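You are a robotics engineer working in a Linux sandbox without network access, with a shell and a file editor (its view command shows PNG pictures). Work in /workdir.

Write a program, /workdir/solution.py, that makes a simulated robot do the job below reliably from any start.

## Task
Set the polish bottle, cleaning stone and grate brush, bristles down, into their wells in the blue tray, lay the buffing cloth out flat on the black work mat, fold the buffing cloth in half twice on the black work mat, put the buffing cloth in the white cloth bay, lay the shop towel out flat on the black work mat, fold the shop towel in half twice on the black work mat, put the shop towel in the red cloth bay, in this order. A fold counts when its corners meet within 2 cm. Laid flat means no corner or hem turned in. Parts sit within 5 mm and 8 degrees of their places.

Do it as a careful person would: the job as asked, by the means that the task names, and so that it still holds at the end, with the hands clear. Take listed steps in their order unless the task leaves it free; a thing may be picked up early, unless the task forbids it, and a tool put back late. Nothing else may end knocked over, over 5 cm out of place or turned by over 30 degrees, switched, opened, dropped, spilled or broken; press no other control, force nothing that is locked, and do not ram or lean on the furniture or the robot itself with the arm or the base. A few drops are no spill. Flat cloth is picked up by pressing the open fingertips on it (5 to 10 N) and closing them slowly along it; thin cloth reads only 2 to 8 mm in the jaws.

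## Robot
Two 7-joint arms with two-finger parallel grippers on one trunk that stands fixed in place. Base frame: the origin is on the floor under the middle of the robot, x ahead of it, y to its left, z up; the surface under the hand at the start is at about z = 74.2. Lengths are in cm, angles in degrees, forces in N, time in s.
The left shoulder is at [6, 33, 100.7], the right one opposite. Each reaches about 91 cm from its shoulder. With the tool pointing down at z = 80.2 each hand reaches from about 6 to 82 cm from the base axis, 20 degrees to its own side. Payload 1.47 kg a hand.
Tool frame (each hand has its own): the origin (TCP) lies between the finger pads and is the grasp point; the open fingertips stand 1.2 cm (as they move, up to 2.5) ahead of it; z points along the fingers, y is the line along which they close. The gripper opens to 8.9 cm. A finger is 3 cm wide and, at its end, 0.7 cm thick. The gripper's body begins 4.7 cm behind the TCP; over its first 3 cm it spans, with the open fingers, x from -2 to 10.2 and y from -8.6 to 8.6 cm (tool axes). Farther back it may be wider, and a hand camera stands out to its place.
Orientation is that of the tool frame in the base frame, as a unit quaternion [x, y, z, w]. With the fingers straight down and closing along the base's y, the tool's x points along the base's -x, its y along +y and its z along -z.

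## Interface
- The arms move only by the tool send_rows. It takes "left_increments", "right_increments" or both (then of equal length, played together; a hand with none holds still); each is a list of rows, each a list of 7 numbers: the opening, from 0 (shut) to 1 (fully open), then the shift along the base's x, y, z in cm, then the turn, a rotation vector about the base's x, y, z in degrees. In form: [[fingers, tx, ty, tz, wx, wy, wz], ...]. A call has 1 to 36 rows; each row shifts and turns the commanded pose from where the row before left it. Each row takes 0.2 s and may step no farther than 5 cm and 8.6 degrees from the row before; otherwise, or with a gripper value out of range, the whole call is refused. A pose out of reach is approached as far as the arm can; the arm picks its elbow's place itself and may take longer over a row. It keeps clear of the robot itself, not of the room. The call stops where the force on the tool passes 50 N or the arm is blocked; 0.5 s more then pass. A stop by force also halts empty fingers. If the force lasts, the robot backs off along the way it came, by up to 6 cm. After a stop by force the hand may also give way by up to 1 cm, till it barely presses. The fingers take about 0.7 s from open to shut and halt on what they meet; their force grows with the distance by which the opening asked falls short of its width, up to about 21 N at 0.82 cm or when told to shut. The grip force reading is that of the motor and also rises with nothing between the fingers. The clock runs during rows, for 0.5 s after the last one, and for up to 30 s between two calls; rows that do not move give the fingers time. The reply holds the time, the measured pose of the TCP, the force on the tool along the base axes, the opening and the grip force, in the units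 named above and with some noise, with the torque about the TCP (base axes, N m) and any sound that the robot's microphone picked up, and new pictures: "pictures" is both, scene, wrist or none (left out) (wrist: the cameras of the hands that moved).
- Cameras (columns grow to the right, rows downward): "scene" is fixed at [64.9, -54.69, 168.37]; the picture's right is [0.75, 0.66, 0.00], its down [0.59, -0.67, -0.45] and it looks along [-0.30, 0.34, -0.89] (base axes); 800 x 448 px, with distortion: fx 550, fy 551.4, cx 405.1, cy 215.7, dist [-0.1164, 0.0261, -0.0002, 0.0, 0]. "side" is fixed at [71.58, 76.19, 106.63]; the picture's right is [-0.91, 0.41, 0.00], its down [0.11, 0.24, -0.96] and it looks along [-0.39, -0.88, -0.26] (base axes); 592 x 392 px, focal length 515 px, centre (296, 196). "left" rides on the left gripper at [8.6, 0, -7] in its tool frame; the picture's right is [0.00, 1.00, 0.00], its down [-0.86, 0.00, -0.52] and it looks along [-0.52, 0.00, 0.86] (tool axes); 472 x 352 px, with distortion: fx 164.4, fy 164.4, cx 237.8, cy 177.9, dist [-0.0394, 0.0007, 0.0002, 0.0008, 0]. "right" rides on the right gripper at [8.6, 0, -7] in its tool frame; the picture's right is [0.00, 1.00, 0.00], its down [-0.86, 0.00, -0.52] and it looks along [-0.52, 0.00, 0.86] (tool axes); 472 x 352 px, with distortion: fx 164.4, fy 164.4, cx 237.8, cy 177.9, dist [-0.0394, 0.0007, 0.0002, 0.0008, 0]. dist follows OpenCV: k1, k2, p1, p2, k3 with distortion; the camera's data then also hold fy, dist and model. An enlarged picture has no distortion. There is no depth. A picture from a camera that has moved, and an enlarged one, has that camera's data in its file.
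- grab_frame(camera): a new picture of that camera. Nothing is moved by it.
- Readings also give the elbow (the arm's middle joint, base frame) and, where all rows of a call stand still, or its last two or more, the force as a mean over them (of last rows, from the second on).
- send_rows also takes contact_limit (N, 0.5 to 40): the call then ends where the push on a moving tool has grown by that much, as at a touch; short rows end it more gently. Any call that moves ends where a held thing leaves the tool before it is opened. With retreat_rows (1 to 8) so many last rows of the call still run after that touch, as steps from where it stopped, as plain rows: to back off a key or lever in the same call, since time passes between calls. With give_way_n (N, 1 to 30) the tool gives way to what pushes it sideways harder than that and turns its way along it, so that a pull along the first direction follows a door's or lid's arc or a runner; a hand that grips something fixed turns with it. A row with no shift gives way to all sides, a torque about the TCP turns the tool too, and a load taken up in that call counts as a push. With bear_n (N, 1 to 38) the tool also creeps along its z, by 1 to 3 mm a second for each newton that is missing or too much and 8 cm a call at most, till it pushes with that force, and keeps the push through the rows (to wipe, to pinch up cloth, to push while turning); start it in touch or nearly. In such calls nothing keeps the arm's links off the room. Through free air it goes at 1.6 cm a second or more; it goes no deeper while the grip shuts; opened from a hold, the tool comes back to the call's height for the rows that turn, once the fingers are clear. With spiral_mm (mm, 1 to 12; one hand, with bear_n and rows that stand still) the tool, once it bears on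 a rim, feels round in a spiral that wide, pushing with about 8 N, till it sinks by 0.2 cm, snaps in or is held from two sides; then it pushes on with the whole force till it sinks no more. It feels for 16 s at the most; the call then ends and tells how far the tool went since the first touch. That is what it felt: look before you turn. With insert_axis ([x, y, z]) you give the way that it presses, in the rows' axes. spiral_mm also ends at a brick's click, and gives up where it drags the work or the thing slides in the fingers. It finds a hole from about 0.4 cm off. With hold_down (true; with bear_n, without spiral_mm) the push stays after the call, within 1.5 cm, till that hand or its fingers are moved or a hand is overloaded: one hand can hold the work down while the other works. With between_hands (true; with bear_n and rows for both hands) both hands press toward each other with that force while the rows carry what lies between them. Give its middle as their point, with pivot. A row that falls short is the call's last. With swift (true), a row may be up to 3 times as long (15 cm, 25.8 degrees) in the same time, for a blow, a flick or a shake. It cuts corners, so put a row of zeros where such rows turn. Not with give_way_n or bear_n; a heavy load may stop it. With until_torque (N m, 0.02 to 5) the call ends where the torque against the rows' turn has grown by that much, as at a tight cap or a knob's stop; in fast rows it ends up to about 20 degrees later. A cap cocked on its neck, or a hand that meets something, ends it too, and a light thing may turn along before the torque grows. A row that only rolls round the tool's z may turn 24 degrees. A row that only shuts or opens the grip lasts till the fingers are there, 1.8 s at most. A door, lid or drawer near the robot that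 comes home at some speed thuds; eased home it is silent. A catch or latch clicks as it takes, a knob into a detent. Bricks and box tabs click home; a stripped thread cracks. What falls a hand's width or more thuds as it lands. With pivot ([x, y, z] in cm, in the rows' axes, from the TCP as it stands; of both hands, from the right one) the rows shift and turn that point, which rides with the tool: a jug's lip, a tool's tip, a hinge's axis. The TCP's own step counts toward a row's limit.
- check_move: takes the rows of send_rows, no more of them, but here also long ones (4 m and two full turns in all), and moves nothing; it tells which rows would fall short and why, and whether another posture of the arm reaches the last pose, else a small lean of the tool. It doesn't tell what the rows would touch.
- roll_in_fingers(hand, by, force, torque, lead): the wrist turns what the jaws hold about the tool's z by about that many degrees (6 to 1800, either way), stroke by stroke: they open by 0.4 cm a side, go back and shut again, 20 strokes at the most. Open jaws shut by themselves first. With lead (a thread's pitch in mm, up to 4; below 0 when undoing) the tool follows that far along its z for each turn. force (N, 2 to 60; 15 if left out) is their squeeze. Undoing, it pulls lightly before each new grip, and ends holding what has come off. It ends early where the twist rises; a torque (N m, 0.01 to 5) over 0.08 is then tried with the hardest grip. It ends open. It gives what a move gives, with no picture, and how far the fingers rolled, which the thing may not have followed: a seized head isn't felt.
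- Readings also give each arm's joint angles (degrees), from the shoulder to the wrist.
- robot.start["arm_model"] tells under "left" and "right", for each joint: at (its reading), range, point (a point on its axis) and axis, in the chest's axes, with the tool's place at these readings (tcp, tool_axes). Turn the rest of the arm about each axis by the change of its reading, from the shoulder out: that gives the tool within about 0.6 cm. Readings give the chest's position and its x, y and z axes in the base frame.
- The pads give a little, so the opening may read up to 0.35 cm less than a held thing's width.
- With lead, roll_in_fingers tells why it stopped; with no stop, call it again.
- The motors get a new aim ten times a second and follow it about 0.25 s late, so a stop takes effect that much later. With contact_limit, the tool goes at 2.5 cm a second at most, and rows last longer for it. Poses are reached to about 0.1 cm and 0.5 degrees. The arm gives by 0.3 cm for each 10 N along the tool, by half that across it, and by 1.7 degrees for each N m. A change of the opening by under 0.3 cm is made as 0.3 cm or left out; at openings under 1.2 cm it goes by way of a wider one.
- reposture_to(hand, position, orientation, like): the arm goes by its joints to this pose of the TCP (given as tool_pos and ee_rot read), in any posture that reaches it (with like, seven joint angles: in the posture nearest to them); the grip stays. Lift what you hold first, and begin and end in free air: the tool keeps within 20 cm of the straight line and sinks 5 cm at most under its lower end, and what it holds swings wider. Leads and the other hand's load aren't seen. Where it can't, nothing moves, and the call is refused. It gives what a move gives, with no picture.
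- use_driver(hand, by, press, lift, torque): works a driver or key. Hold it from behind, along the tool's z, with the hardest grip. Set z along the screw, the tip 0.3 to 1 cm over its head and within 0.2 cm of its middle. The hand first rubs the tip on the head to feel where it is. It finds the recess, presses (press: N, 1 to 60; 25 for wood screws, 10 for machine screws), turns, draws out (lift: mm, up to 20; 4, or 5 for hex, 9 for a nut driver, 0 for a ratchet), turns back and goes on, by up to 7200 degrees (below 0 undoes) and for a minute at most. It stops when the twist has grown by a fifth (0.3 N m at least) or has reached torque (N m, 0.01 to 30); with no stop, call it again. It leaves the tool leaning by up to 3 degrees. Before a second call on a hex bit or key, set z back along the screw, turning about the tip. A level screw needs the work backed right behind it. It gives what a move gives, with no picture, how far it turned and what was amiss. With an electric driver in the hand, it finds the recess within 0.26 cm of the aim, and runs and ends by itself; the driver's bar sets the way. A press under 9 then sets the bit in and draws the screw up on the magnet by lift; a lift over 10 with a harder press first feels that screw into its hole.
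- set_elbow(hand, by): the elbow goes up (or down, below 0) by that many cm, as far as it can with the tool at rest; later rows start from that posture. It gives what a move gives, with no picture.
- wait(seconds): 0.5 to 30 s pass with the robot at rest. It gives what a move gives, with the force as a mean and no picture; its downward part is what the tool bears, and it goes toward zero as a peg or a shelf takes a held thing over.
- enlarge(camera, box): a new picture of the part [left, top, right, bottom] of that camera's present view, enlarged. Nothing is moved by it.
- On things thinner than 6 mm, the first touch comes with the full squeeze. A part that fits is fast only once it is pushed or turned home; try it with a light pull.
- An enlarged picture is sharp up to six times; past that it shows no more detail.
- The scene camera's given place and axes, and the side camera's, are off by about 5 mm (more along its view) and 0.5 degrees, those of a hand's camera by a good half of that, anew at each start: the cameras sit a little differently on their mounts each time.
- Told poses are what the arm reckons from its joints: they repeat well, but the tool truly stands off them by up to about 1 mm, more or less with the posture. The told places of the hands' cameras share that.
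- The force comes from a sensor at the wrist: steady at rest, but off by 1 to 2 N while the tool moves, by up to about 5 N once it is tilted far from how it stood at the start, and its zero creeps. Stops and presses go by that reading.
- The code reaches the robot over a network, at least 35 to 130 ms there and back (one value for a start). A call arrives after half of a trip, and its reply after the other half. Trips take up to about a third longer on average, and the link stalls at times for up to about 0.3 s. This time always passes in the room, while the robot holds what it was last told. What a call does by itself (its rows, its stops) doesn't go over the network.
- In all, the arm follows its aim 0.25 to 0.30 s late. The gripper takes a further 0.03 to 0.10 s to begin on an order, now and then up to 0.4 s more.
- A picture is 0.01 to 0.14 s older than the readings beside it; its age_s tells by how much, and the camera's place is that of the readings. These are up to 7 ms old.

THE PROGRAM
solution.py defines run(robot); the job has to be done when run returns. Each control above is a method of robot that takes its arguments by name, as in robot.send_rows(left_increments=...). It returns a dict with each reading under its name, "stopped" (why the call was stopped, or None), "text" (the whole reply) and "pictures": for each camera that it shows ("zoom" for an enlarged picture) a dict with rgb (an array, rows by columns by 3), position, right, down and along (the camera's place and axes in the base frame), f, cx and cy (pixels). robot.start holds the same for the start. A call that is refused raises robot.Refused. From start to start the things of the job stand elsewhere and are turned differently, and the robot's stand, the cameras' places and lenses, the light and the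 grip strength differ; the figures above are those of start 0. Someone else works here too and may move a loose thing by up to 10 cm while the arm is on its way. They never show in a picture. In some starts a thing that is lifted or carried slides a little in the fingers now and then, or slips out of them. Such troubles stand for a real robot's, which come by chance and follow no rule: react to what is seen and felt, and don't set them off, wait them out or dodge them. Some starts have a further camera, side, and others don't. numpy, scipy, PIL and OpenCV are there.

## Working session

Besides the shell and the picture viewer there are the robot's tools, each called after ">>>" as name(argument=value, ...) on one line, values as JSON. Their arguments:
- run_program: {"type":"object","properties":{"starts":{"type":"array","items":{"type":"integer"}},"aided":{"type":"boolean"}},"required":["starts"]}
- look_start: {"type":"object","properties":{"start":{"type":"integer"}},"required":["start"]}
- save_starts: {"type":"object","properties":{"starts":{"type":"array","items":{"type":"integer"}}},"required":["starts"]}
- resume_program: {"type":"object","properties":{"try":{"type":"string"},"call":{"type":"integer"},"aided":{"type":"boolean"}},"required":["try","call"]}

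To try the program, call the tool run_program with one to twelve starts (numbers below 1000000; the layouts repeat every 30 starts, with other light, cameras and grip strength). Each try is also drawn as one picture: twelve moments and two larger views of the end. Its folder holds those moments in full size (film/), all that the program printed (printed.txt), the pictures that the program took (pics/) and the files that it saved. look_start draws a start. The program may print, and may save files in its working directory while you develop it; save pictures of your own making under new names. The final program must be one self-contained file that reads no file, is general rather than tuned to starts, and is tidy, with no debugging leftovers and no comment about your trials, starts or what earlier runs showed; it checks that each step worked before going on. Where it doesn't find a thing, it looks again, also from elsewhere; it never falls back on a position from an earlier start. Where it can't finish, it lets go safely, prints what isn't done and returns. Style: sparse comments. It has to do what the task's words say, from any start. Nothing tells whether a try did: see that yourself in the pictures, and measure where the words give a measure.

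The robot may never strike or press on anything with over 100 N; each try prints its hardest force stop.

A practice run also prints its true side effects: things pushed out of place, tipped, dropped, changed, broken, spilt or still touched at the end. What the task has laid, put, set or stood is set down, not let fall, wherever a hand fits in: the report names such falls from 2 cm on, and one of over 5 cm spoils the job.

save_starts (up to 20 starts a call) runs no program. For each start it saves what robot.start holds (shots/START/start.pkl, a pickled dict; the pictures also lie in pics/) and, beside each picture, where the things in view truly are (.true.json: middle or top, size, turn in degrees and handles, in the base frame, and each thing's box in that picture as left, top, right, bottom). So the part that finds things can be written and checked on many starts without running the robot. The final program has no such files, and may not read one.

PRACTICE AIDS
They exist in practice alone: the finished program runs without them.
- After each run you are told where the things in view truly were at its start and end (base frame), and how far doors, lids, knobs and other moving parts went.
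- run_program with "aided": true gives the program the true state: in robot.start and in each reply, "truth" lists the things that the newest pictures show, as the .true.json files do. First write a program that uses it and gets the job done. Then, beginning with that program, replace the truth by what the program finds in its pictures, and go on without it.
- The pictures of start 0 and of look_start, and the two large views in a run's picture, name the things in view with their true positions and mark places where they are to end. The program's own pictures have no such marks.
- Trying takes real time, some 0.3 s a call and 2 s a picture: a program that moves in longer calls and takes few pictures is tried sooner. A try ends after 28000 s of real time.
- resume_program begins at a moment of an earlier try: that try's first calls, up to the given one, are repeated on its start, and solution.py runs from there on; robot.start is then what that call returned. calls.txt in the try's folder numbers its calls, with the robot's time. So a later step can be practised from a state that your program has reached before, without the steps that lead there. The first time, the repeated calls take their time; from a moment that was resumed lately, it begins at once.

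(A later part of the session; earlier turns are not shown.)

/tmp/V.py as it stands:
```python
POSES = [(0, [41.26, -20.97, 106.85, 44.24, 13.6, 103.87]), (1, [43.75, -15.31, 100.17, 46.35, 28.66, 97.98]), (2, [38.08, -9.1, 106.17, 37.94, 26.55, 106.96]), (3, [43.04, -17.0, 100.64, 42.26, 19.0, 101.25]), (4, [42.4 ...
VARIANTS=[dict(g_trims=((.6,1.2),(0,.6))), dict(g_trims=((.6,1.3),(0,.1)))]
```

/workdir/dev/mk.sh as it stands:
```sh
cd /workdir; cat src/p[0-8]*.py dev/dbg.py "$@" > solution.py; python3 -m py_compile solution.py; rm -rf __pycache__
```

```bash
cd /workdir && cat src/p4_parts.py src/p9_run.py; cat dev/mv.sh
```

```text
# ---------------------------------------------------------------- the tray and the parts

NUDGES = .15 * np.array([(0, 0), (1, 0), (-1, 0), (0, 1), (0, -1), (2, 0), (-2, 0), (1, 1), (-1, -1), (1, -1), (-1, 1), (0, 2), (0, -2)])


class Bench(Body):
    def __init__(self, robot):
        super().__init__(robot)
        self.tray = self.mat = None
        self.seated, self.loose = [], {}

    def in_tray(self, xy, z=STRIP):
        return vec(self.tray.apply(vec(xy, 0))[:2], z)

    def park(self, hand):
        place = vec(42, 38, 98) if hand == 'left' else vec(58, self.tray.place[1] + 3, 94)
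        self.fly({hand: (place, SIDE[hand] * 180)})

    def survey(self):
        """Finds the tray and the mat, and from the tray's wells the true place of the right hand's camera."""
        here = self.place('right')
        self.move({'left': [dict(to=vec(42, 38, 100), width=FULL_WIDTH)],
                   'right': [dict(to=vec(max(here[0], 46), max(here[1], -20), 102), width=FULL_WIDTH)]})
        for hand in HANDS:
            self.raise_elbow(hand)
        for spot in (None, (48, -16), (56, -12), (44, -22)):
            views = self.overview(spot, (-90,), 102) if spot else [self.look('right')]
            guesses = self.tray_guesses(views)
            if guesses and self.calibrate_right(guesses[0], views):
                break
        else:
            raise Trouble('the tray is not clearly seen')
        around = self.in_tray((0, 31))[:2]
        for yaw in (-90, -230, -150):
            views = self.overview(around, (yaw,))
            xy, angle, _ = search(views, Grid(around - 36, around + 36, .4), MAT, [MAT_RIM], [], np.arange(-9, 10, 3), 1)[0]
            self.mat, met = fit(views, WORK_MAT, Pose(vec(xy, MAT), turn(0, 0, angle)), reaches=(1.5, .7, .3))
            if met > .35:
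                self.loose = {part: self.candidates(part, views)[0][1] for part in PARTS}
                return views
        raise Trouble('the mat is not clearly seen')

    def calibrate_right(self, guess, views):
        self.tray, mount, fits = guess, self.mounts['right'], []
        for yaw in sorted((-255, -180, -90), key=lambda a: abs(a - self.yaw('right'))):
            self.fly({'right': (self.in_tray((3, 9.5), 96) if yaw == -180 else self.in_tray((2, 11), 92), yaw)})
            views = views + [self.look('right')]
        for guess in self.tray_guesses(views):
            for shift in (0, 1.2, -1.2):
                mount.offset = np.zeros(6)
                fits.append((*fit(views, WELLS, guess.moved(vec(shift, np.zeros(5))), reaches=(.9, .6, .4, .25, .15), mount=mount), mount.offset))
        self.tray, met, offset = max(fits, key=lambda f: f[1], default=(guess, 0, 0))
        mount.offset = offset if met > .65 else np.zeros(6)
        return met > .65

    def tray_guesses(self, views):
        """Likely poses of the tray, sought round its red bay."""
        grid = Grid((10, -75), (95, 10), .25)
        red = np.any([seen & (colour('red', rgb) > .5) for rgb, seen in (view.plan(grid, MAT) for view in views)], axis=0)
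        count, _, stats, centres = cv2.connectedComponentsWithStats(np.uint8(red))
        if count < 2 or stats[1:, 4].max() * grid.cell ** 2 < 50:
            return []
        around = grid.low + centres[1 + stats[1:, 4].argmax()][::-1] * grid.cell - RED_BAY
        patches = [(rectangle(34, 5.5, (0, 9.6)), 'blue'), (rectangle(15, 15, RED_BAY), 'red')]
        found = search(views, Grid(around - 30, around + 30, .25), STRIP + .2, [TRAY_RIM], patches, np.arange(-21, 22, 3))
        return [Pose(vec(xy, STRIP), turn(0, 0, angle)) for xy, angle, _ in found]

    def overview(self, centre, yaws, height=103):
        views = []
        for yaw in yaws:
            self.fly({'right': (vec(max(centre[0] + 4, 47), centre[1], height), yaw)})
            views.append(self.look('right'))
        return views

    def refit_tray(self, busy=None):
        """Follows the tray, which may have been shifted, by its outline and by the wells that are surely empty."""
        model = Model([TRAY_HULL], [ring for ring, part in zip(WELLS.rings, PARTS) if part not in self.seated + [busy]], spacing=.5)
        self.make_way('right')
        for rise in (0, 5):
            views = []
            for xy, z, yaw in (((4, 6), 96, -90), ((4, 11), 94, -180)):
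                self.fly({'right': (self.in_tray(vec(xy) + rise, z + rise), yaw)})
                views.append(self.look('right'))
            fits = [fit(views, model, pose, reaches=(1, .6, .4, .25, .15)) for pose in [self.tray] + self.tray_guesses(views)]
            tray, met = max(fits, key=lambda f: f[1])
            if met > .5:
                self.tray = tray if np.abs(tray.apply(TRAY_HULL) - self.tray.apply(TRAY_HULL)).max() > .2 else self.tray
                return views
        raise Trouble('the tray is not clearly seen')

    def candidates(self, part, views):
        """Ways the part may be lying, the likeliest first."""
        grid, found = Grid(self.mat.place[:2] - (28, 46), self.mat.place[:2] + (36, 34), .25), []
        for lie, (z, rings, patches, angles) in figures(part).items():
            for xy, angle, score in search(views, grid, MAT + z, rings, patches, angles):
                pose, met = fit(views, part.model, part.resting(xy, angle, lie))
                found.append((met * score * (1 if lie == 'upright' else .9), pose, lie))
        return sorted(found, key=lambda f: -f[0])

    def grip_yaw(self, hand, part, pose, lie):
        """The yaw for a grip across the part from above that best clears the bottle in its well."""
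        if part is BOTTLE and lie == 'upright':
            return wrist_yaw(hand, pose.place, 180)
        length = max(pose.axes.T * part.size[:, None], key=lambda a: norm(a[:2]))
        options = {wrist_yaw(hand, pose.place, bearing(length) + a) for a in (0, 180)}

        def cost(yaw):
            x, y, _ = (self.in_tray(BOTTLE.well) - pose.place) @ tool_axes(yaw)
            gap = max(-x - 4, x - 11.5, abs(y) - 7.5) if BOTTLE in self.seated else 9
            return abs(yaw - SIDE[hand] * 180) + 200 * max(4 - gap, 0)
        return min(options, key=cost)

    def hand_for(self, place):
        spare = {h: spare_reach(h, place) for h in HANDS}
        return 'left' if spare['right'] < min(.5, spare['left'] - 2) else 'right'

    def approach(self, part, pose, lie):
        """Hovers over the supposed part, at last closely, and returns the hand and the pose seen from there, or None."""
        hand = self.hand_for(pose.place)
        self.make_way(hand)
        top, views = 2 * pose.place[2] - MAT, []
        for height in (max(top + 6, 91), top + 5):
            self.fly({hand: (vec(pose.place[:2], height), self.grip_yaw(hand, part, pose, lie))}, min(height, 91))
            views.append(self.look(hand))
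            if self.tray_gap(pose.place) < 1:
                pose, met = fit(views, part.model, pose, vec(3, 3, 2, 8, 8, 30), (1.2, .7, .4, .25, .15), floor=STRIP + .3)
            else:
                pose, met = fit(views[-1:], part.model, pose)
            if met < .55:
                return None
            if top + 5 > 90:
                break
        return hand, pose

    def make_way(self, hand):
        other = HANDS[hand == 'left']
        if SIDE[other] * (self.place(other)[1] - (34 if other == 'left' else self.tray.place[1] + 6)) < 0:
            self.park(other)
        if hand == 'left':
            self.calibrate_left()

    def calibrate_left(self):
        mount, views = self.mounts['left'], []
        if mount.offset.any():
            return
        for yaw, z in ((180, 103), (270, 98)):
            self.fly({'left': (vec(self.mat.place[:2] + (0, 8), z), yaw)})
            views.append(self.look('left'))
        fit(views, WORK_MAT, self.mat, HELD_STILL, (1.2, .8, .5, .3), mount)

    def locate(self, part, views):
        """Finds the part, starting from these views, and ends with a hand hovering over it."""
        mat = self.mat.place[:2]
        spots = [(mat, (-90, -230)), (mat + (12, 0), (-180,)), (mat + (0, -22), (-180, -90), 96), (mat + (0, 14), (-90,))]
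        for spot in [None] + spots:
            if spot:
                self.make_way('right')
                views = self.overview(*spot)
            for _ in range(3):
                found = self.candidates(part, views) if views else []
                if not found or found[0][0] < .15:
                    break
                seen = self.approach(part, *found[0][1:])
                if seen:
                    return seen + found[0][2:]
                hand = self.hand_for(found[0][1].place)
                self.fly({hand: (vec(self.place(hand)[:2], 98), self.yaw(hand))})
                views = [self.look(hand)]
        raise Trouble(f'the {part.name} is not to be found')

    def take(self, hand, place, yaw, width, lean=(0, 0)):
        back = -tool_axes(yaw, lean)[:, 2]
        clear = np.clip(self.place(hand)[2] - place[2] - .5, 3, 7)
        over = dict(to=place + back * clear, yaw=yaw, lean=lean, width=min(width + 2.2, FULL_WIDTH), rows=2)
        self.go(hand, *([dict(over, z=self.place(hand)[2])] if norm(lean) > 3 else []), over)
        if self.go(hand, dict(to=place), contact_limit=6):
            raise Trouble('the fingers met something on the way down')
        self.go(hand, dict(width=0, rows=4), dict(rows=2))
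        self.check_hold(hand, width)

    def check_hold(self, hand, width):
        if abs(self.opening(hand) - width + .05) > .4:
            raise Trouble('the part is not in the fingers')

    def set_down(self, hand, height):
        """Lowers what the hand holds till it rests, as it should at this height of the TCP, and lets go."""
        for limit in (3, 4, 6):
            self.go(hand, dict(z=height - 1.2), contact_limit=limit, may_empty=True)
            if self.place(hand)[2] < height + 1 or self.opening(hand) < 1.5:
                break
        self.let_go(hand)

    def let_go(self, hand):
        self.go(hand, dict(width=min(self.opening(hand) + 1.2, FULL_WIDTH), rows=2), dict(rows=2), may_empty=True)
        self.go(hand, dict(by=-5 * self.axes(hand)[:, 2]))

    def clearance(self, part, start, end):
        """How far the way from start to end keeps from the other loose parts."""
        gaps = [99]
        for other, pose in self.loose.items():
            if other is not part and other not in self.seated:
                length = max(pose.axes.T * other.size[:, None], key=lambda a: norm(a[:2]))[:2]
                spine = pose.place[:2] + np.linspace(-.4, .4, 5)[:, None] * length
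                gaps.append(np.linalg.norm(np.linspace(start[:2], end[:2], 30)[:, None] - spine, axis=-1).min() - 1.9)
        return min(gaps)

    def free_spot(self, part):
        """A level place in both hands' reach, with room for the right one to lean far toward its shoulder."""
        def merit(spot):
            out = unit(spot - SHOULDER['right'])
            return min(self.clearance(part, spot - 10 * out, spot + 6 * out), 8) - norm(spot - (49, -2)) / 8
        far_edge, y = self.mat.place[:2] + (MAT_RIM[0, 0], 0)
        spots = Grid((44, y - 6), (63, y + 13), 2).xy.reshape(-1, 2)
        return max((s for s in spots if abs(s[0] - far_edge) > 2.4 and spare_reach('left', vec(s, 80)) > 2 and spare_reach('right', vec(s, 80)) > 11), key=merit)

    def insert(self, part, pose):
        hand, width = 'right', part.size[1]
        place = vec(pose.place[:2], pose.place[2] - part.size[2] / 2 + part.grip_height)
        self.take(hand, place, self.grip_yaw(hand, part, pose, 'upright'), width)
        upright = dict(yaw=bearing(self.tray.axes[:, 0]) - 180, lean=(0, 0))
        off_centre = (place - self.place(hand)) @ self.axes(hand)[:, 0]
        well = self.in_tray(part.well - (off_centre, 0), part.grip_height + STRIP + 2.6)
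        beside = self.in_tray(part.well + (0, 7 + part.size[0] / 5), well[2])
        is_clear = self.clearance(part, place, beside) > part.size[0] / 2 + 1.5 and self.tray_gap(place) > part.size[0] / 2
        high = part.grip_height + MAT + 4.9
        self.go(hand, dict(z=high - 2.4 * is_clear), step=2)
        self.check_hold(hand, width)
        self.go(hand, dict(upright, to=beside, z=high - 2.4 * is_clear), dict(to=beside, rows=2), dict(to=well), dict(rows=2),
                step=1.2 if part is BOTTLE else 2.2)
        self.check_hold(hand, width)
        if not self.sink(hand, well, upright, part.grip_height):
            self.go(hand, dict(z=high + 2), dict(to=beside, z=high + 2), dict(to=vec(self.free_spot(part), high)), step=2.2)
            self.set_down(hand, part.grip_height + MAT)
            raise Trouble('the part did not sink into its well')
        self.let_go(hand)

    def sink(self, hand, well, upright, grip_height):
        """Lowers the held part into its well, trying a little to each side where it meets the rim."""
        rim, home = grip_height + STRIP, grip_height + WELL_FLOOR
        if self.go(hand, dict(upright, to=well, z=rim + .5, rows=5), contact_limit=3):
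            return False
        for nudge in NUDGES:
            spot = well + self.tray.axes @ vec(nudge, 0)
            self.go(hand, dict(z=rim + .4), dict(upright, to=spot, z=rim + .4, rows=2))
            self.go(hand, dict(upright, to=spot, z=home - .8, rows=12), contact_limit=3)
            if self.place(hand)[2] < rim - .6:
                if self.place(hand)[2] > home + .25:
                    self.go(hand, dict(rows=5), bear_n=6)
                return True
        return False

    def tray_gap(self, place):
        return (np.abs((place - self.tray.place) @ self.tray.axes)[:2] - TRAY_RIM[0]).max()

    def is_seated(self, part):
        views = self.refit_tray(part)
        home = part.resting(self.in_tray(part.well)[:2], bearing(self.tray.axes[:, 0]), 'upright', WELL_FLOOR)
        fits = [fit(views, part.model, home, vec(1, 1, rise, 3, 3, 3), (.5, .3, .2, .15), floor=STRIP + .3) for rise in (1, .01)]
        pose, met = max(fits, key=lambda f: f[1])
        top = views[0].sample(views[0].project(pose.apply(layers((circle(.6), part.size[2] / 2))))[0][None])
        is_home = norm(pose.place - home.place) < (.95 if part is BOTTLE else .42) and pose.axes[2, 2] > .99
        return met > .6 and is_home and colour(part.tint, top).mean() > .5

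    def shift(self, hand, part, pose, lie, spin):
        """Carries the part, as it lies, to a free spot and turns it there."""
        yaw = self.grip_yaw(hand, part, pose, lie)
        spot = self.free_spot(part)
        yaw = min((yaw, wrist_yaw(hand, pose.place, yaw + 180)), key=lambda a: abs(a + spin - wrist_yaw(hand, spot, 180)))
        tall = np.abs(pose.axes[2]) @ part.size
        grip = max(min(tall * .62, tall - 2), tall - 4, 2.8)
        place = vec(pose.place[:2], pose.place[2] - tall / 2 + grip)
        lean = reaching_lean(hand, place)
        width = np.abs(tool_axes(yaw)[:, 1] @ pose.axes) @ part.size if part is not BOTTLE else part.size[1]
        self.fly({hand: (vec(place[:2], max(place[2] + 7, 88)), yaw)}, 88)
        self.take(hand, place, yaw, width, lean)
        along = toward(yaw + spin) * (lean @ toward(yaw))
        high = max(place[2] + 1, grip + MAT + 4.9)
        self.go(hand, dict(z=high, lean=reaching_lean(hand, vec(place[:2], high))), dict(to=vec(spot, high), yaw=wrist_yaw(hand, spot, yaw + spin), lean=along), step=2.2)
        self.check_hold(hand, width)
        self.set_down(hand, grip + MAT)

    def rearrange(self, hand, part, pose, lie):
        """One step toward having the part upright within the right hand's reach: a shift, or a quarter tumble."""
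        if lie == 'upright':
            return self.shift(hand, part, pose, lie, 0)
        rising = 2 if abs(pose.axes[2, 2]) < .5 and (part is not BRUSH or lie == 'end') else 0
        tall, wide = np.abs(pose.axes[2]) @ part.size, part.size[rising]
        leans = vec(62, -28) if tall < wide else vec(-28, 62)
        spot = self.free_spot(part)
        out = unit(spot - SHOULDER['right'])
        up = pose.axes[:, rising]
        if (part is STONE or rising == 0) and up[:2] @ out * leans[0] > 0:
            up = -up
        spin = wrap(bearing(-out * leans[0]) - bearing(up))
        if abs(spin) > 15 or norm(spot - pose.place[:2]) > 3 or pose.place[2] - tall / 2 > MAT + .5:
            return self.shift(hand, part, pose, lie, spin)
        out = -unit(up[:2]) * np.sign(leans[0])
        first, last = max(tall / 2, 2.7), max(wide / 2, 2.7)
        place = pose.place + (first - tall / 2) * UP + (last - wide / 2) * up
        yaw = wrist_yaw('right', place, bearing(out) + 180)
        width = np.abs(np.cross(up, UP) @ pose.axes) @ part.size if part is not BOTTLE else part.size[1]
        self.fly({'right': (vec(place[:2], max(place[2] + 7, 88)), yaw)}, 88)
        self.take('right', place, yaw, width, out * leans[0])
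        self.go('right', dict(z=MAT + np.hypot(first, last) + 1.2), dict(lean=out * leans[1]), step=2, spin=6)
        self.check_hold('right', width)
        self.set_down('right', last + MAT)

    def back_off(self):
        """Sets down whatever a hand still holds and lifts both hands clear."""
        for hand in HANDS * 2:
            try:
                if self.width[hand] < .1 and self.opening(hand) > 1.5:
                    self.set_down(hand, MAT + 3)
                here = vec(self.place(hand)[:2], max(self.place(hand)[2], 96))
                if self.width[hand] < FULL_WIDTH or self.place(hand)[2] < 95:
                    self.go(hand, dict(z=max(self.place(hand)[2], 86), width=max(self.width[hand], 3)),
                            dict(to=here, lean=reaching_lean(hand, here)), dict(width=FULL_WIDTH))
            except Trouble as trouble:
                print(f'While backing off: {trouble}')

    def stow(self, part, views):
        for attempt in range(12):
            try:
                hand, pose, lie = self.locate(part, views)
                self.loose[part] = pose
                if lie == 'upright' and norm((pose.place - self.in_tray(part.well))[:2]) < 1 and self.is_seated(part):
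                    break
                if lie != 'upright' or hand != 'right' or spare_reach(hand, pose.place) < .5 or self.tray_gap(pose.place) < 1:
                    self.rearrange(hand, part, pose, lie)
                    self.back_off()
                else:
                    self.insert(part, pose)
                    if self.is_seated(part):
                        break
            except Trouble as trouble:
                print(f'{part.name}: {trouble}')
                self.back_off()
                self.refit_tray(part)
            views = [self.look('right')]
        else:
            raise Trouble(f'the {part.name} is not in its well')
        self.seated.append(part)



# ---------------------------------------------------------------- the job

def run(robot):
    folder, to_do = Folder(robot), list(PARTS + CLOTHS)
    try:
        views = folder.survey()
        for part in PARTS:
            folder.stow(part, views)
            to_do.remove(part)
        folder.park('right')
        folder.calibrate_left()
        for cloth in CLOTHS:
            if not folder.pack(cloth):
                print(f'Not done: the {cloth.name} is at its bay, but does not lie in it as a neat packet.')
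            to_do.remove(cloth)
    except Trouble as trouble:
        print(f'Stopped: {trouble}. Not done: {", ".join(thing.name for thing in to_do)}.')
    folder.back_off()
# usage: mv.sh "starts" 'python settings' -> dev build whose variants go by the order of the starts
cd /workdir; python3 - $1 > /tmp/V.py <<'G'
import sys, pickle
out = []
for i, n in enumerate(sys.argv[1:]):
    s = pickle.load(open(f'/workdir/shots/{n}/start.pkl', 'rb')); out.append((i, list(s['right_tool_pos']) + list(s['left_tool_pos'])))
print('POSES =', out)
G
echo "$2" >> /tmp/V.py; sh dev/mk.sh ${3:-dev/r8.py} /tmp/V.py
```

```bash
cd /workdir && sed -n 1,420p src/p6_cloth.py
```

```text
# ---------------------------------------------------------------- handling cloth

INSET = 1.7
# Paths of the hands: distance along the way, height, lean.
TRAIL = ((-12, 101.5, 0), (5.6, 84, 10), (9.6, 79.3, 28), (10.2, 77.1, 35))
FLIP = ((20.8, 83.5, 0), (15.9, 86.5, 0), (9.9, 85, 5), (6, 80.5, 12), (2.3, 78.3, 12))
LIFT_OFF = ((1.5, 81.4, 20), (5, 85.9, 5), (9, 88.9, 0), (10, 93.4, 0), (10, 104, 0))
SLIDE_IN = ((4, 99, 30), (11.5, 95, 30), (10.5, 91, 30), (4, 86.5, 30), (-.5, 82.5, 30), (-6.7, 77.8, 30))
# How the hands lean in the second fold; and the leans and skews of a scoop at the packet's right and far crease.
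LEANS = {'left': -14, 'right': 12}
SLANTS = (((35, 0),), ((30, 9), (29, 12), (27, 14), (25, 16)))
# A packet's layers, from the top: how far their corners follow a stroke, and how high they stand.
FOLLOW, RISE = np.array([[.75], [.5], [.25], [0]]), vec(1.4, 1.1, .3, 0)


class Grip:
    """A pinch at a cloth's edge: the inner finger rests on the cloth, the outer one sweeps the edge toward it."""

    def __init__(self, edge, out, yaw, layers=1, bite=BITE - .1, lean=0):
        self.edge, self.out, self.yaw, self.layers, self.bite, self.lean = edge, out, yaw, layers, bite, lean
        self.widths = np.linspace(bite + 1.3, .7, 10)

    def pose(self, width, lean, inward, height, finger):
        """The station that has the tip of the inner (1) or outer (-1) finger so far inward of the edge, and so high."""
        _, across, along = tool_axes(self.yaw, -self.out * lean).T
        tip = vec(self.edge - self.out * inward, MAT + height)
        place = tip - along * finger_reach(width) + finger * across * np.sign(across[:2] @ self.out) * width / 2
        return dict(to=place, yaw=self.yaw, lean=-self.out * lean, width=width)

    def station(self, width, above=0):
        """The hand leans just enough for the outer finger to reach the mat beside the cloth."""
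        drop, steepest = (.11, 2.5) if self.layers == 1 else (.19, 6)
        return self.pose(width, min(np.degrees(drop / (width + .7)), steepest), self.bite, drop - .1 + above, 1)

    def under(self, inward, width, above=0):
        return self.pose(width, self.lean, inward, .05 + .7 * np.sin(np.radians(self.lean)) + above, -1)

    def sweep(self):
        stations = [self.station(width) for width in self.widths]
        return [dict(rows=3)] + [dict(by=(b['to'] - a['to']) * (1, 1, 0), lean=b['lean'], width=b['width']) for a, b in zip(stations, stations[1:])]


class Folder(Bench):
    def __init__(self, robot):
        super().__init__(robot)
        self.cloth = self.last_seen = self.flat = None

    def work_spot(self):
        """Where the middle of a spread cloth is best: on the mat, in easy reach, and away from the bottle."""
        x, y = self.mat.place[:2]
        spot = vec(np.clip(47, x - np.interp(x, (51, 55), (1, 2.3)), x + 1.6), y + 2.2)
        return spot - (.6, 0) if spare_reach('left', vec(spot - (0, CLOTH / 2), MAT)) < 3 else spot

    def see(self, views, around):
        low = np.maximum(around - 26, self.mat.place[:2] - (23, 50))
        high = np.minimum(around + 26, self.mat.place[:2] + (40, 59))
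        return find_sheet(self.cloth, views, Grid(low, high, .15), MAT + .1)

    def look_over(self, around, height):
        x, y = np.clip(around[0], 40, 56), around[1]
        if y > self.mat.place[1] + 12:
            self.make_way('left')
            goals = {'left': (vec(x, y, height + 8), 270)}
        elif y < self.mat.place[1] - 20:
            goals = {'right': (vec(max(around[0], 34), y + 6, height), -270)}
        else:
            y = max(y, self.mat.place[1] - 8)
            goals = {'left': (vec(x, y + 12, height), 270), 'right': (vec(x, y - 12, height), -90)}
        self.fly(goals, 92 if len(goals) == 1 else 90)
        return [self.look(hand) for hand in goals]

    def inspect(self):
        """The cloth's whole outline, sought first where it was last known to be."""
        mat = self.mat.place[:2]
        for around in (self.last_seen, mat + (0, 34), mat, mat + (14, 36), mat + (0, 18), mat - (0, 15)):
            views = []
            for height in (94, 97, 100):
                views = views + self.look_over(around, height)
                sheet = self.see(views, around)
                if not sheet:
                    break
                around = self.last_seen = sheet.centre
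                if sheet.is_whole:
                    return sheet
        raise Trouble(f'the {self.cloth.name} is not to be found')

    def close_ups(self, corners):
        """For each hand, an enlarged picture from straight above of a corner, given with its ways out."""
        spots, goals = {h: corner - 2 * ways.sum(0) for h, (corner, ways) in corners.items()}, {}
        for h, spot in spots.items():
            yaw = 270 if h == 'left' else -90 if spot[1] > self.tray.place[1] + 9 else -270
            goals[h] = vec(np.clip(spot[0], 32, 62), spot[1] + 8.6 * toward(yaw)[1], 92), yaw
        self.fly(goals, 90)
        views = {}
        for h, spot in spots.items():
            pixel = np.clip(self.look(h).project(vec(spot, MAT + 1))[0], (62, 46), (410, 306))
            box = [int(v) for v in vec(pixel - (62, 46), pixel + (62, 46))]
            views[h] = View(self.call_camera('enlarge', h, box=box), self.mounts[h])
            HOOK(self, 'close', h, *corners[h])
        return views

    def lower_corner(self, sheet, k):
        """Where a near corner of the bottom layer is: as on the flat cloth, unless that has been moved."""
        return self.flat.corners[k] if norm(self.flat.corners[k] - sheet.corners[k]) < 3 else sheet.corners[k]

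    def aim(self, sheet, grips_on, is_held=False):
        """Hovers over the grips that grips_on names for an outline, and returns them as seen from there."""
        grips = grips_on(sheet)
        if len(grips) > 1 and norm(grips['left'].edge - grips['right'].edge) < 18:
            raise Trouble('there is no room for both hands on the cloth')
        self.fly({h: (vec(g.station(4)['to'][:2], 86), g.yaw) for h, g in grips.items()}, 86)
        closer = self.see(sheet.views + [self.look(h) for h in grips], sheet.centre)
        if closer and max(norm(grips[h].edge - g.edge) for h, g in grips_on(closer).items()) < (2.5 if is_held else 1.5):
            return grips_on(closer)
        if not is_held:
            raise Trouble('the cloth is not where it was')
        return grips

    def pinch(self, grips, force=6):
        self.move({h: [g.station(g.widths[0], above) for above in (4, .8)] for h, g in grips.items()})
        self.move({h: [dict(g.station(g.widths[0], .25), rows=2), dict(rows=1)] for h, g in grips.items()})
        self.move({h: g.sweep() for h, g in grips.items()}, bear_n=force, may_empty=True)
        self.move({h: [dict(by=-(.04 + .03 * force) * self.axes(h)[:, 2], rows=2)] for h in grips}, may_empty=True)
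        self.shut(list(grips))

    def shut(self, hands, thickest=FULL_WIDTH):
        """Shuts the jaws hard: on soft cloth they may halt early, and then need a new run at it."""
        loose = hands
        for again in range(4):
            if again:
                self.move({h: [dict(width=self.opening(h) + .4)] for h in loose}, may_empty=True)
            self.move({h: [dict(width=0)] for h in loose}, may_empty=True)
            loose = [h for h in loose if self.now[h + '_gripper_force'] < 11 or self.opening(h) > thickest]
            if not loose:
                break

    def check_pinch(self, hands):
        if any(self.opening(h) < .08 or self.width[h] > 0 for h in hands):
            raise Trouble('the cloth is not in the fingers')

    def corner_grip(self, sheet, side, end, yaw):
        """The grip on that side of the outline, as near to its first (0) or second (1) corner as the mat's edge allows."""
        out = sheet.outs[side]
        places = [sheet.corners[(side + end) % 4] + leftward(out) * inset * (1 - 2 * end) for inset in INSET + np.arange(0, 4, .3)]
        grips = [Grip(sheet.edge(place, out), out, yaw + wrap(bearing(out) + 90 - yaw, 180)) for place in places]
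        return min(grips, key=lambda grip: self.astride(grip, 1))

    def astride(self, grip, axis):
        """Whether the fingers would work across the mat's near or far edge (0), or across its right or left one (1)."""
        feet = grip.edge + rectangle(5.5, 3.2, (-1.25, 0)) @ (grip.out, leftward(grip.out))
        return len(set(np.abs((feet - self.mat.place[:2]) @ self.mat.axes[:2, axis]) < MAT_RIM[0][axis])) > 1

    def far_grips(self, sheet):
        return {'right': self.corner_grip(sheet, 1, 0, -90), 'left': self.corner_grip(sheet, 1, 1, 270)}

    def take_far_hem(self, sheet, give):
        """Lifts the far hem a little, and returns how far to the left of its middle the hands hold it."""
        grips, out = self.aim(sheet, self.far_grips), sheet.outs[1]
        self.pinch(grips)
        self.check_pinch(HANDS)
        self.move({h: [dict(by=vec(-out * give, 3))] for h in HANDS}, step=2)
        lopsided = (grips['left'].edge + grips['right'].edge - sheet.corners[FAR_RIGHT] - sheet.corners[FAR_LEFT]) @ leftward(out) / 2
        return lopsided * (abs(lopsided) > .25)

    def tighten(self, most):
        """Draws the hem between the hands straight, and returns half their distance."""
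        along = unit(self.place('left') - self.place('right'))
        self.move({h: [dict(by=SIDE[h] * along * most / 2, rows=int(most / .25))] for h in HANDS}, contact_limit=2)
        pull = (self.force('right') - self.force('left')) @ along / 2
        self.move({h: [dict(by=-SIDE[h] * along * np.clip((pull - .5) * .04, 0, .3), rows=2)] for h in HANDS})
        self.check_pinch(HANDS)
        return norm(self.place('left') - self.place('right')) / 2

    def carry_hem(self, half, stations, **options):
        """Moves the hem between the hands through stations of its middle, its outward bearing, and a lean along that."""
        paths = {h: [] for h in HANDS}
        for middle, angle, lean in stations:
            for h, yaw in zip(HANDS, (270, -90)):
                place = middle + vec(leftward(toward(angle)), 0) * SIDE[h] * half
                paths[h].append(dict(to=place, yaw=yaw + angle, lean=toward(angle) * lean + reaching_lean(h, place) * (place[2] > 85)))
        self.move(paths, **options)
        self.check_pinch(HANDS)

    def press(self, strokes, shift=None, layers=1, lean=(0, 0), **options):
        """Shut fingers come down on the cloth along their stations, press on it, and draw it along."""
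        paths = {}
        for h, (way, yaw) in strokes.items():
            axes = tool_axes(yaw, lean)
            tip = axes[:, 2] * finger_reach(0) - UP * (np.abs(axes[2, :2]) @ (1.5, .7))
            paths[h] = [dict(to=vec(xy, MAT - .1 + .1 * layers + up) - tip, yaw=yaw, lean=lean, width=0, rows=2) for xy, up in way]
        self.move({h: [dict(path[0], z=80)] + path for h, path in paths.items()}, may_empty=True)
        self.move({h: [dict(rows=2)] + ([dict(by=vec(shift[h], 0), rows=int(2 * norm(shift[h])) + 1)] if shift else []) for h in strokes},
                  bear_n=3, may_empty=True, **options)

    def press_drag(self, strokes, *how):
        self.press(strokes, *how)
        self.move({h: [dict(by=.6 * UP, rows=2), dict(z=80)] for h in strokes}, may_empty=True)

    def slip_off(self, hands):
        self.move({h: [dict(width=1.8, rows=2), dict(by=-3 * self.axes(h)[:, 2], rows=2), dict(z=82, lean=(0, 0))] for h in hands}, may_empty=True)

    def shortfall(self, sheet):
        return -spare_reach('right', self.far_grips(sheet)['right'].station(4)['to'])

    def fetch(self, sheet):
        """Draws the far hem toward the right hand's reach with a left fingertip on a corner; it must not cross the mat's edge."""
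        self.make_way('left')
        need, (x, y) = self.shortfall(sheet) + 1.5, self.mat.place[:2]
        left_lags = bearing(sheet.outs[1]) < -12 and sheet.tips[NEAR_LEFT][0] > max(34, x - 15)
        k, side = (NEAR_LEFT, 2) if left_lags else (NEAR_RIGHT, 0)
        spot = sheet.tips[k] - vec(1.1, 1.7) @ sheet.ways_out(k)
        nearest = max(29, x - (20 if spot[1] > y + 18.3 else 16))
        shift = vec(max(nearest - spot[0], sheet.sides[side] - CLOTH - min(need / .6, 10)), min(y + 21.5 - sheet.rim[:, 1].min(), 0))
        if shift[0] > -3:
            spot = sheet.corners[FAR_RIGHT] - 2.2 * (sheet.outs[0] + sheet.outs[1])
            aside = np.clip(sheet.corners[FAR_RIGHT][1] - y - 18, 0, need / .75)
            shift = -vec(np.clip((need - aside * .75) / .6, 0, max(sheet.sides[0] - 19.5, 2)), aside)
        self.fly({'left': (vec(spot, 86), 270)}, 86)
        self.press_drag({'left': ([(spot, 0)], 270)}, {'left': shift})
        self.last_seen = sheet.centre + shift / 2

    def spread(self, sheet):
        """Lifts the cloth by its far corners till it hangs free, and lays it out trailing."""
        lopsided = self.take_far_hem(sheet, 1)
        half = self.tighten(3)
        spot = self.last_seen = self.work_spot() + (0, lopsided - self.cloth.drift + .5 * (self.room_on_mat(sheet.centre) < 3))
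        middle, angle = (self.place('left') + self.place('right')) / 2, bearing(self.place('left') - self.place('right')) - 90
        self.carry_hem(half, [(vec(max(middle[0] - 10, 36), middle[1] - 2, 104), angle, 0), (vec(max(spot[0] - 17, 27.5), spot[1], 104), 0, 0)], step=3)
        self.carry_hem(half, [(vec(spot + (x, 0), z), 0, lean) for x, z, lean in TRAIL], step=2)
        self.slip_off(HANDS)

    def unroll(self, sheet, turned_in):
        """Brushes far corners outward, just above the cloth, to open what lies turned over there."""
        paths, low = {}, MAT + finger_reach(0) + .2
        for k, missing in turned_in.items():
            h, way = 'right' if k == FAR_RIGHT else 'left', unit(missing)
            middle = sheet.corners[k] - leftward(way) * (vec(1.2, 1.8) @ sheet.ways_out(k) @ leftward(way))
            start, end = middle - way * (norm(missing) + 2.2), middle + way * (norm(missing) - .3)
            end = end - way * max(1.6 - self.room_on_mat(end), 0)
            yaw = wrist_yaw(h, middle, bearing(way) + 90, 180, 90 + 180 * SIDE[h])
            paths[h] = [dict(to=vec(start, low + .8), yaw=yaw, lean=(0, 0), width=0), dict(z=low, rows=3), dict(rows=1),
                        dict(to=vec(end, low), rows=10), dict(by=UP, rows=2), dict(z=82)]
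        self.fly({h: (path[0]['to'] + 5 * UP, path[0]['yaw']) for h, path in paths.items()}, 86)
        self.move(paths, may_empty=True)

    def iron(self, sheet):
        """Presses out the arch that the pinch leaves along the far hem, and takes up the slack at the near corners."""
        out = sheet.outs[1]
        for marks in ((.065, .66), (.34, .935)):
            edges = [sheet.edge(sheet.corners[FAR_RIGHT] + leftward(out) * mark * sheet.sides[1], out) for mark in marks]
            self.press_drag({h: ([(edge - out * inward, up) for inward, up in ((.7, 1.6), (1.2, .7), (1.5, .15))], yaw + bearing(out))
                             for h, yaw, edge in zip(('right', 'left'), (-90, 270), edges)})
        self.draw_back(sheet, 1.6)

    def draw_back(self, sheet, length):
        """Draws the near corners toward the robot and a little apart."""
        out, yaws = sheet.outs[1], {h: 90 + 180 * SIDE[h] + bearing(sheet.outs[1]) for h in HANDS}
        spots = {h: sheet.corners[k] - 2 * sheet.ways_out(k).sum(0) for h, k in (('right', NEAR_RIGHT), ('left', NEAR_LEFT))}
        self.fly({h: (vec(spots[h], 80), yaws[h]) for h in HANDS}, 80)
        self.press_drag({h: ([(spots[h], .15)], yaws[h]) for h in HANDS}, {h: -length * out + .4 * SIDE[h] * leftward(out) for h in HANDS})

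    def draw_out(self, sheet):
        """Draws the slack out of the near hem where it lags most."""
        (lag, edge), out = sheet.bow(), sheet.outs[3]
        hand, spot = 'left' if edge[1] > sheet.centre[1] else 'right', edge - 1.3 * out
        yaw = 90 + 180 * SIDE[hand] + bearing(-out)
        self.fly({hand: (vec(spot, 80), yaw)}, 80)
        self.press_drag({hand: ([(spot, .15)], yaw)}, {hand: out * (lag - .3)})

    def crimp(self, sheet):
        """Leaves a slight ridge by the near right corner, so that this layer will later rise in the pinch with the one above."""
        grip = self.corner_grip(sheet, 0, 0, 0)
        over, wide, narrow = (grip.pose(width, 0, BITE, height, 1) for width, height in ((2.8, .8), (2.8, .1), (1.2, .1)))
        self.fly({'right': (wide['to'] + 5 * UP, grip.yaw)}, 86)
        if self.cloth.is_stiff:
            self.pinch({'right': Grip(grip.edge, grip.out, grip.yaw, 1, 1.7)})
        else:
            self.go('right', over, dict(wide, rows=3))
            self.go('right', dict(rows=3), dict(by=(narrow['to'] - wide['to']) * (1, 1, 0), width=1.2, rows=5), bear_n=6, may_empty=True)
        self.go('right', dict(by=vec(grip.out * .4, 1.5), width=1.8, rows=2), dict(z=84, lean=(0, 0)), may_empty=True)

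    def smooth_off(self, ahead, strokes):
        """Lets a turned-over edge go, strokes it open with the trailing fingers by these lengths, and presses it down to these heights."""
        paths = {}
        for h, (length, height) in strokes.items():
            low = MAT + finger_reach(2.4) + height
            paths[h] = [dict(by=vec(ahead * .8, 0), width=2.4, rows=2),
                        dict(by=vec(ahead * (length - 2.2), 0), z=low + 1, lean=self.lean(h) - ahead * (self.lean(h) @ ahead), rows=3),
                        dict(by=vec(ahead * 1.2, 0), z=low + .4, rows=3), dict(by=vec(ahead * .2, 0), z=low, rows=3), dict(rows=2),
                        dict(by=vec(ahead * .3, 1), rows=2), dict(z=82)]
        self.move(paths, may_empty=True)

    def first_fold(self, sheet):
        """Far corners onto near corners."""
        self.flat = sheet
        self.crimp(sheet)
        lopsided = self.take_far_hem(sheet, 1.5)
        half = self.tighten(1.5)
        out = sheet.outs[3]
        right, left = (np.array(self.cloth.trims) + [(0, lopsided - half), (0, lopsided + half)]) @ (-out, leftward(-out))
        goal = sheet.corners[[NEAR_LEFT, NEAR_RIGHT]].mean(0) + (right + left) / 2
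        self.last_seen = goal - out * CLOTH / 4
        self.carry_hem(norm(left - right) / 2, [(vec(goal - out * s, z), bearing(left - right) - 90, lean) for s, z, lean in FLIP], step=2)
        self.smooth_off(out, {h: (3.5, .15) for h in HANDS})

    def true_up(self, sheet, play):
        """Draws the upper layer back, with two fingertips near the crease, if it stands well out over the lower one."""
        corners = {'right': NEAR_RIGHT, 'left': NEAR_LEFT}
        misses = {h: sheet.corners[k] - self.lower_corner(sheet, k) for h, k in corners.items()}
        if max(map(norm, misses.values())) < play:
            return False
        spots = {h: sheet.corners[k] - vec(9.5, 3.5) @ sheet.ways_out(k) for h, k in corners.items()}
        self.fly({h: (vec(spot, 84), 90 + 180 * SIDE[h]) for h, spot in spots.items()}, 86)
        self.press_drag({h: ([(spot, 1), (spot, .3)], 90 + 180 * SIDE[h]) for h, spot in spots.items()},
                        {h: -.8 * miss + (0, .2) for h, miss in misses.items()}, 2)
        return True

    def take_right_end(self, sheet, bite):
        """Pinches both layers by the hem and by the crease, and lifts them a little. The hands lean apart, to have room so close together."""
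        start, out, far = self.lower_corner(sheet, NEAR_RIGHT), sheet.outs[0], leftward(sheet.outs[0])
        self.pinch(self.aim(sheet, lambda s: {'right': Grip(s.edge(start + far * INSET, out), out, bearing(far), 2, bite)}), self.cloth.bear)
        HOOK(self, 'right')
        inset = (self.place('right')[:2] - start) @ far
        if not (.17 if self.cloth.is_stiff else .25) < self.opening('right') < 1.2:
            raise Trouble('the two layers are not both in the fingers')
        self.go('right', dict(by=vec(-far * .65, 0), z=77.3, lean=far * 15, rows=3))
        place = sheet.corners[FAR_RIGHT] - far * 3.3
        self.pinch(self.aim(sheet, lambda s: {'left': Grip(s.edge(place, out) + far * 1.5, out, bearing(far) + 180, 2, BITE)}, True), self.cloth.bear)
        HOOK(self, 'left')
        self.check_pinch(HANDS)
        apart = (self.place('left') - self.place('right'))[:2] @ far + .5
        share = np.clip((spare_reach('left', self.place('left')) - 2) / 5, 0, 1)
        back = {h: [dict(to=self.place(h) + vec(-out * .9, .5), lean=self.lean(h))] for h in HANDS}
        self.move({'left': [dict(by=vec(-out * 1.8 + far * .6 * share, 3), lean=far * LEANS['left'] * share)],
                   'right': [dict(by=vec(-out * 1.8 + far * .1 * share, 3), lean=far * (15 - 3 * share))]}, step=2)
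        if self.shows(self.place('right')[:2] + Grid((-3, 1), (4, 4), .25).xy.reshape(-1, 2) @ (far, out)) > 10:
            self.move(back, step=2, may_empty=True)
            raise Trouble('a layer has stayed on the mat')
        return {'right': inset, 'left': inset + apart}

    def second_fold(self, sheet, bite):
        """Right end onto left end. A stiff cloth is set down a little short and then brushed open."""
        from_hem = self.take_right_end(sheet, bite)
        goal, ahead, across, paths = self.lower_corner(sheet, NEAR_LEFT), sheet.outs[2], -leftward(sheet.outs[2]), {}
        for h in HANDS:
            line = goal + across * (from_hem[h] + self.cloth.setback)
            short = (.45 + .65 * (bite - self.cloth.bite)) * (self.cloth.is_stiff and h == 'right')
            paths[h] = [dict(to=vec(line - ahead * (s + short * (CLOTH / 2 - s) / 11.6), z), yaw=bearing(across) + 180 * (h == 'left'),
                             lean=across * LEANS[h] - ahead * lean) for s, z, lean in FLIP]
        self.last_seen = sheet.centre + ahead * CLOTH / 4
        self.move(paths, step=2)
        self.check_pinch(HANDS)
        self.smooth_off(ahead, {'left': (BITE + .5, 1.2), 'right': (bite + .5, .45)})
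        self.move({h: [dict(by=vec(-across * LEANS[h] / 3, 4), lean=(0, 0))] for h in HANDS})
        self.park('left')
        if self.cloth.is_stiff:
            HOOK(self, 'unbrushed')
            low = MAT + finger_reach(0) + .55
            self.go('right', *[dict(to=vec(goal + across * INSET - ahead * s, low + up), width=0, rows=rows)
                               for s, up, rows in ((6, 4, 1), (6, .2, 3), (5, 0, 2), (1.5, 0, 6), (.8, .8, 2), (.8, 4, 1))], may_empty=True)

    def shows(self, spots):
        """On how many of these spots of the mat the right hand's camera sees the cloth."""
        view = View(self.call_camera('grab_frame', 'right'), self.mounts['right'])
        uv, seen = view.project(layers((spots, MAT + .1)))
        share = colour(self.cloth.tint, view.sample(uv[None]))[0] * seen
        SEEN(self, 'behind', share.sum(), seen.sum())
        return share.sum()

    def crease_grip(self, edge, out, slants):
        """The scoop at this edge with the first lean, and skew toward the right, that the arm reaches."""
        for lean, skew in slants:
            way = toward(bearing(out) - skew)
            if spare_reach('right', vec(edge + way * (.6 + WRIST * np.sin(np.radians(lean))), MAT)) > .3:
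                break
        return Grip(edge, way, bearing(way) - 90, lean=lean)

    def scoop(self, grip):
        """One finger slides under the crease, the other comes down on it, and the jaws shut on all its layers."""
        first, last = vec(1.5, 4.5), vec(1.8, 1.3)
        for _ in range(3):
            stages = [grip.under(*stage) for stage in np.linspace(first, last, 11)]
            self.go('right', dict(stages[0], rows=6), dict(rows=1), *stages[1:], dict(rows=1), may_empty=True)
            self.go('right', dict(grip.under(last[0], .4), width=0), may_empty=True)
            if self.now['right_gripper_force'] < 11 or self.opening('right') > .55:
                self.shut(['right'], .55)
            HOOK(self, 'closed')
            if self.opening('right') < .7:
                break
            last -= (.3, .15)

    def unhook(self, grip):
        self.go('right', dict(grip.under(1.6, 3, .2), rows=3), dict(grip.under(-1, 3, .2), rows=5), may_empty=True)

    def lift_packet(self, sheet, side):
        """Takes the packet by the crease on that side while the left hand holds it still, and lifts it till it hangs free."""
        out = sheet.outs[side]
        place = sheet.corners[NEAR_LEFT] + sheet.outs[1 - side] * 6.3 + out * CLOTH / 2
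        grip = self.aim(sheet, lambda s: {'right': self.crease_grip(s.edge(place, out), out, SLANTS[side])})['right']
        self.go('right', grip.under(-1, 4.5, 5), grip.under(-.8, 4.5, .6), dict(grip.under(-.6, 4.5), rows=3))
        pin, yaw = sheet.edge(place, -out) + out * 3.9, bearing(out) + 360 - 180 * side
        self.fly({'left': (vec(pin - out * 5, 86), yaw)}, 88)
        self.press({'left': ([(pin, 1.2), (pin, .3)], yaw)}, None, 4, out * 12, hold_down=True)
        self.go('left', dict(rows=3), bear_n=12, hold_down=True, may_empty=True)
        self.scoop(grip)
        is_held = self.opening('right') > (self.cloth.packed if side == FAR else .08)
        if not is_held:
            self.unhook(grip)
        self.go('left', dict(by=.6 * UP, rows=2), dict(by=vec(-out, 1.2)), dict(by=vec(-out * 2, 1.5)),
                dict(by=vec(sheet.outs[2] * 10 - out * 4, 8), lean=(0, 0)), may_empty=True)
        HOOK(self, 'scooped')
        self.park('left')
        if not is_held:
            raise Trouble('not all layers of the crease are in the fingers')
        stations = [dict(to=vec(self.place('right')[:2] - out * back, z), lean=-out * lean) for back, z, lean in LIFT_OFF]
        self.go('right', *stations[:2], step=2)
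        if side == FAR and self.shows(grip.edge + Grid((-1.8, 0), (-.3, 5), .25).xy.reshape(-1, 2) @ (out, leftward(out))) > 2:
            self.go('right', stations[0], dict(grip.under(1.8, .4, .5), width=0), step=2, may_empty=True)
```

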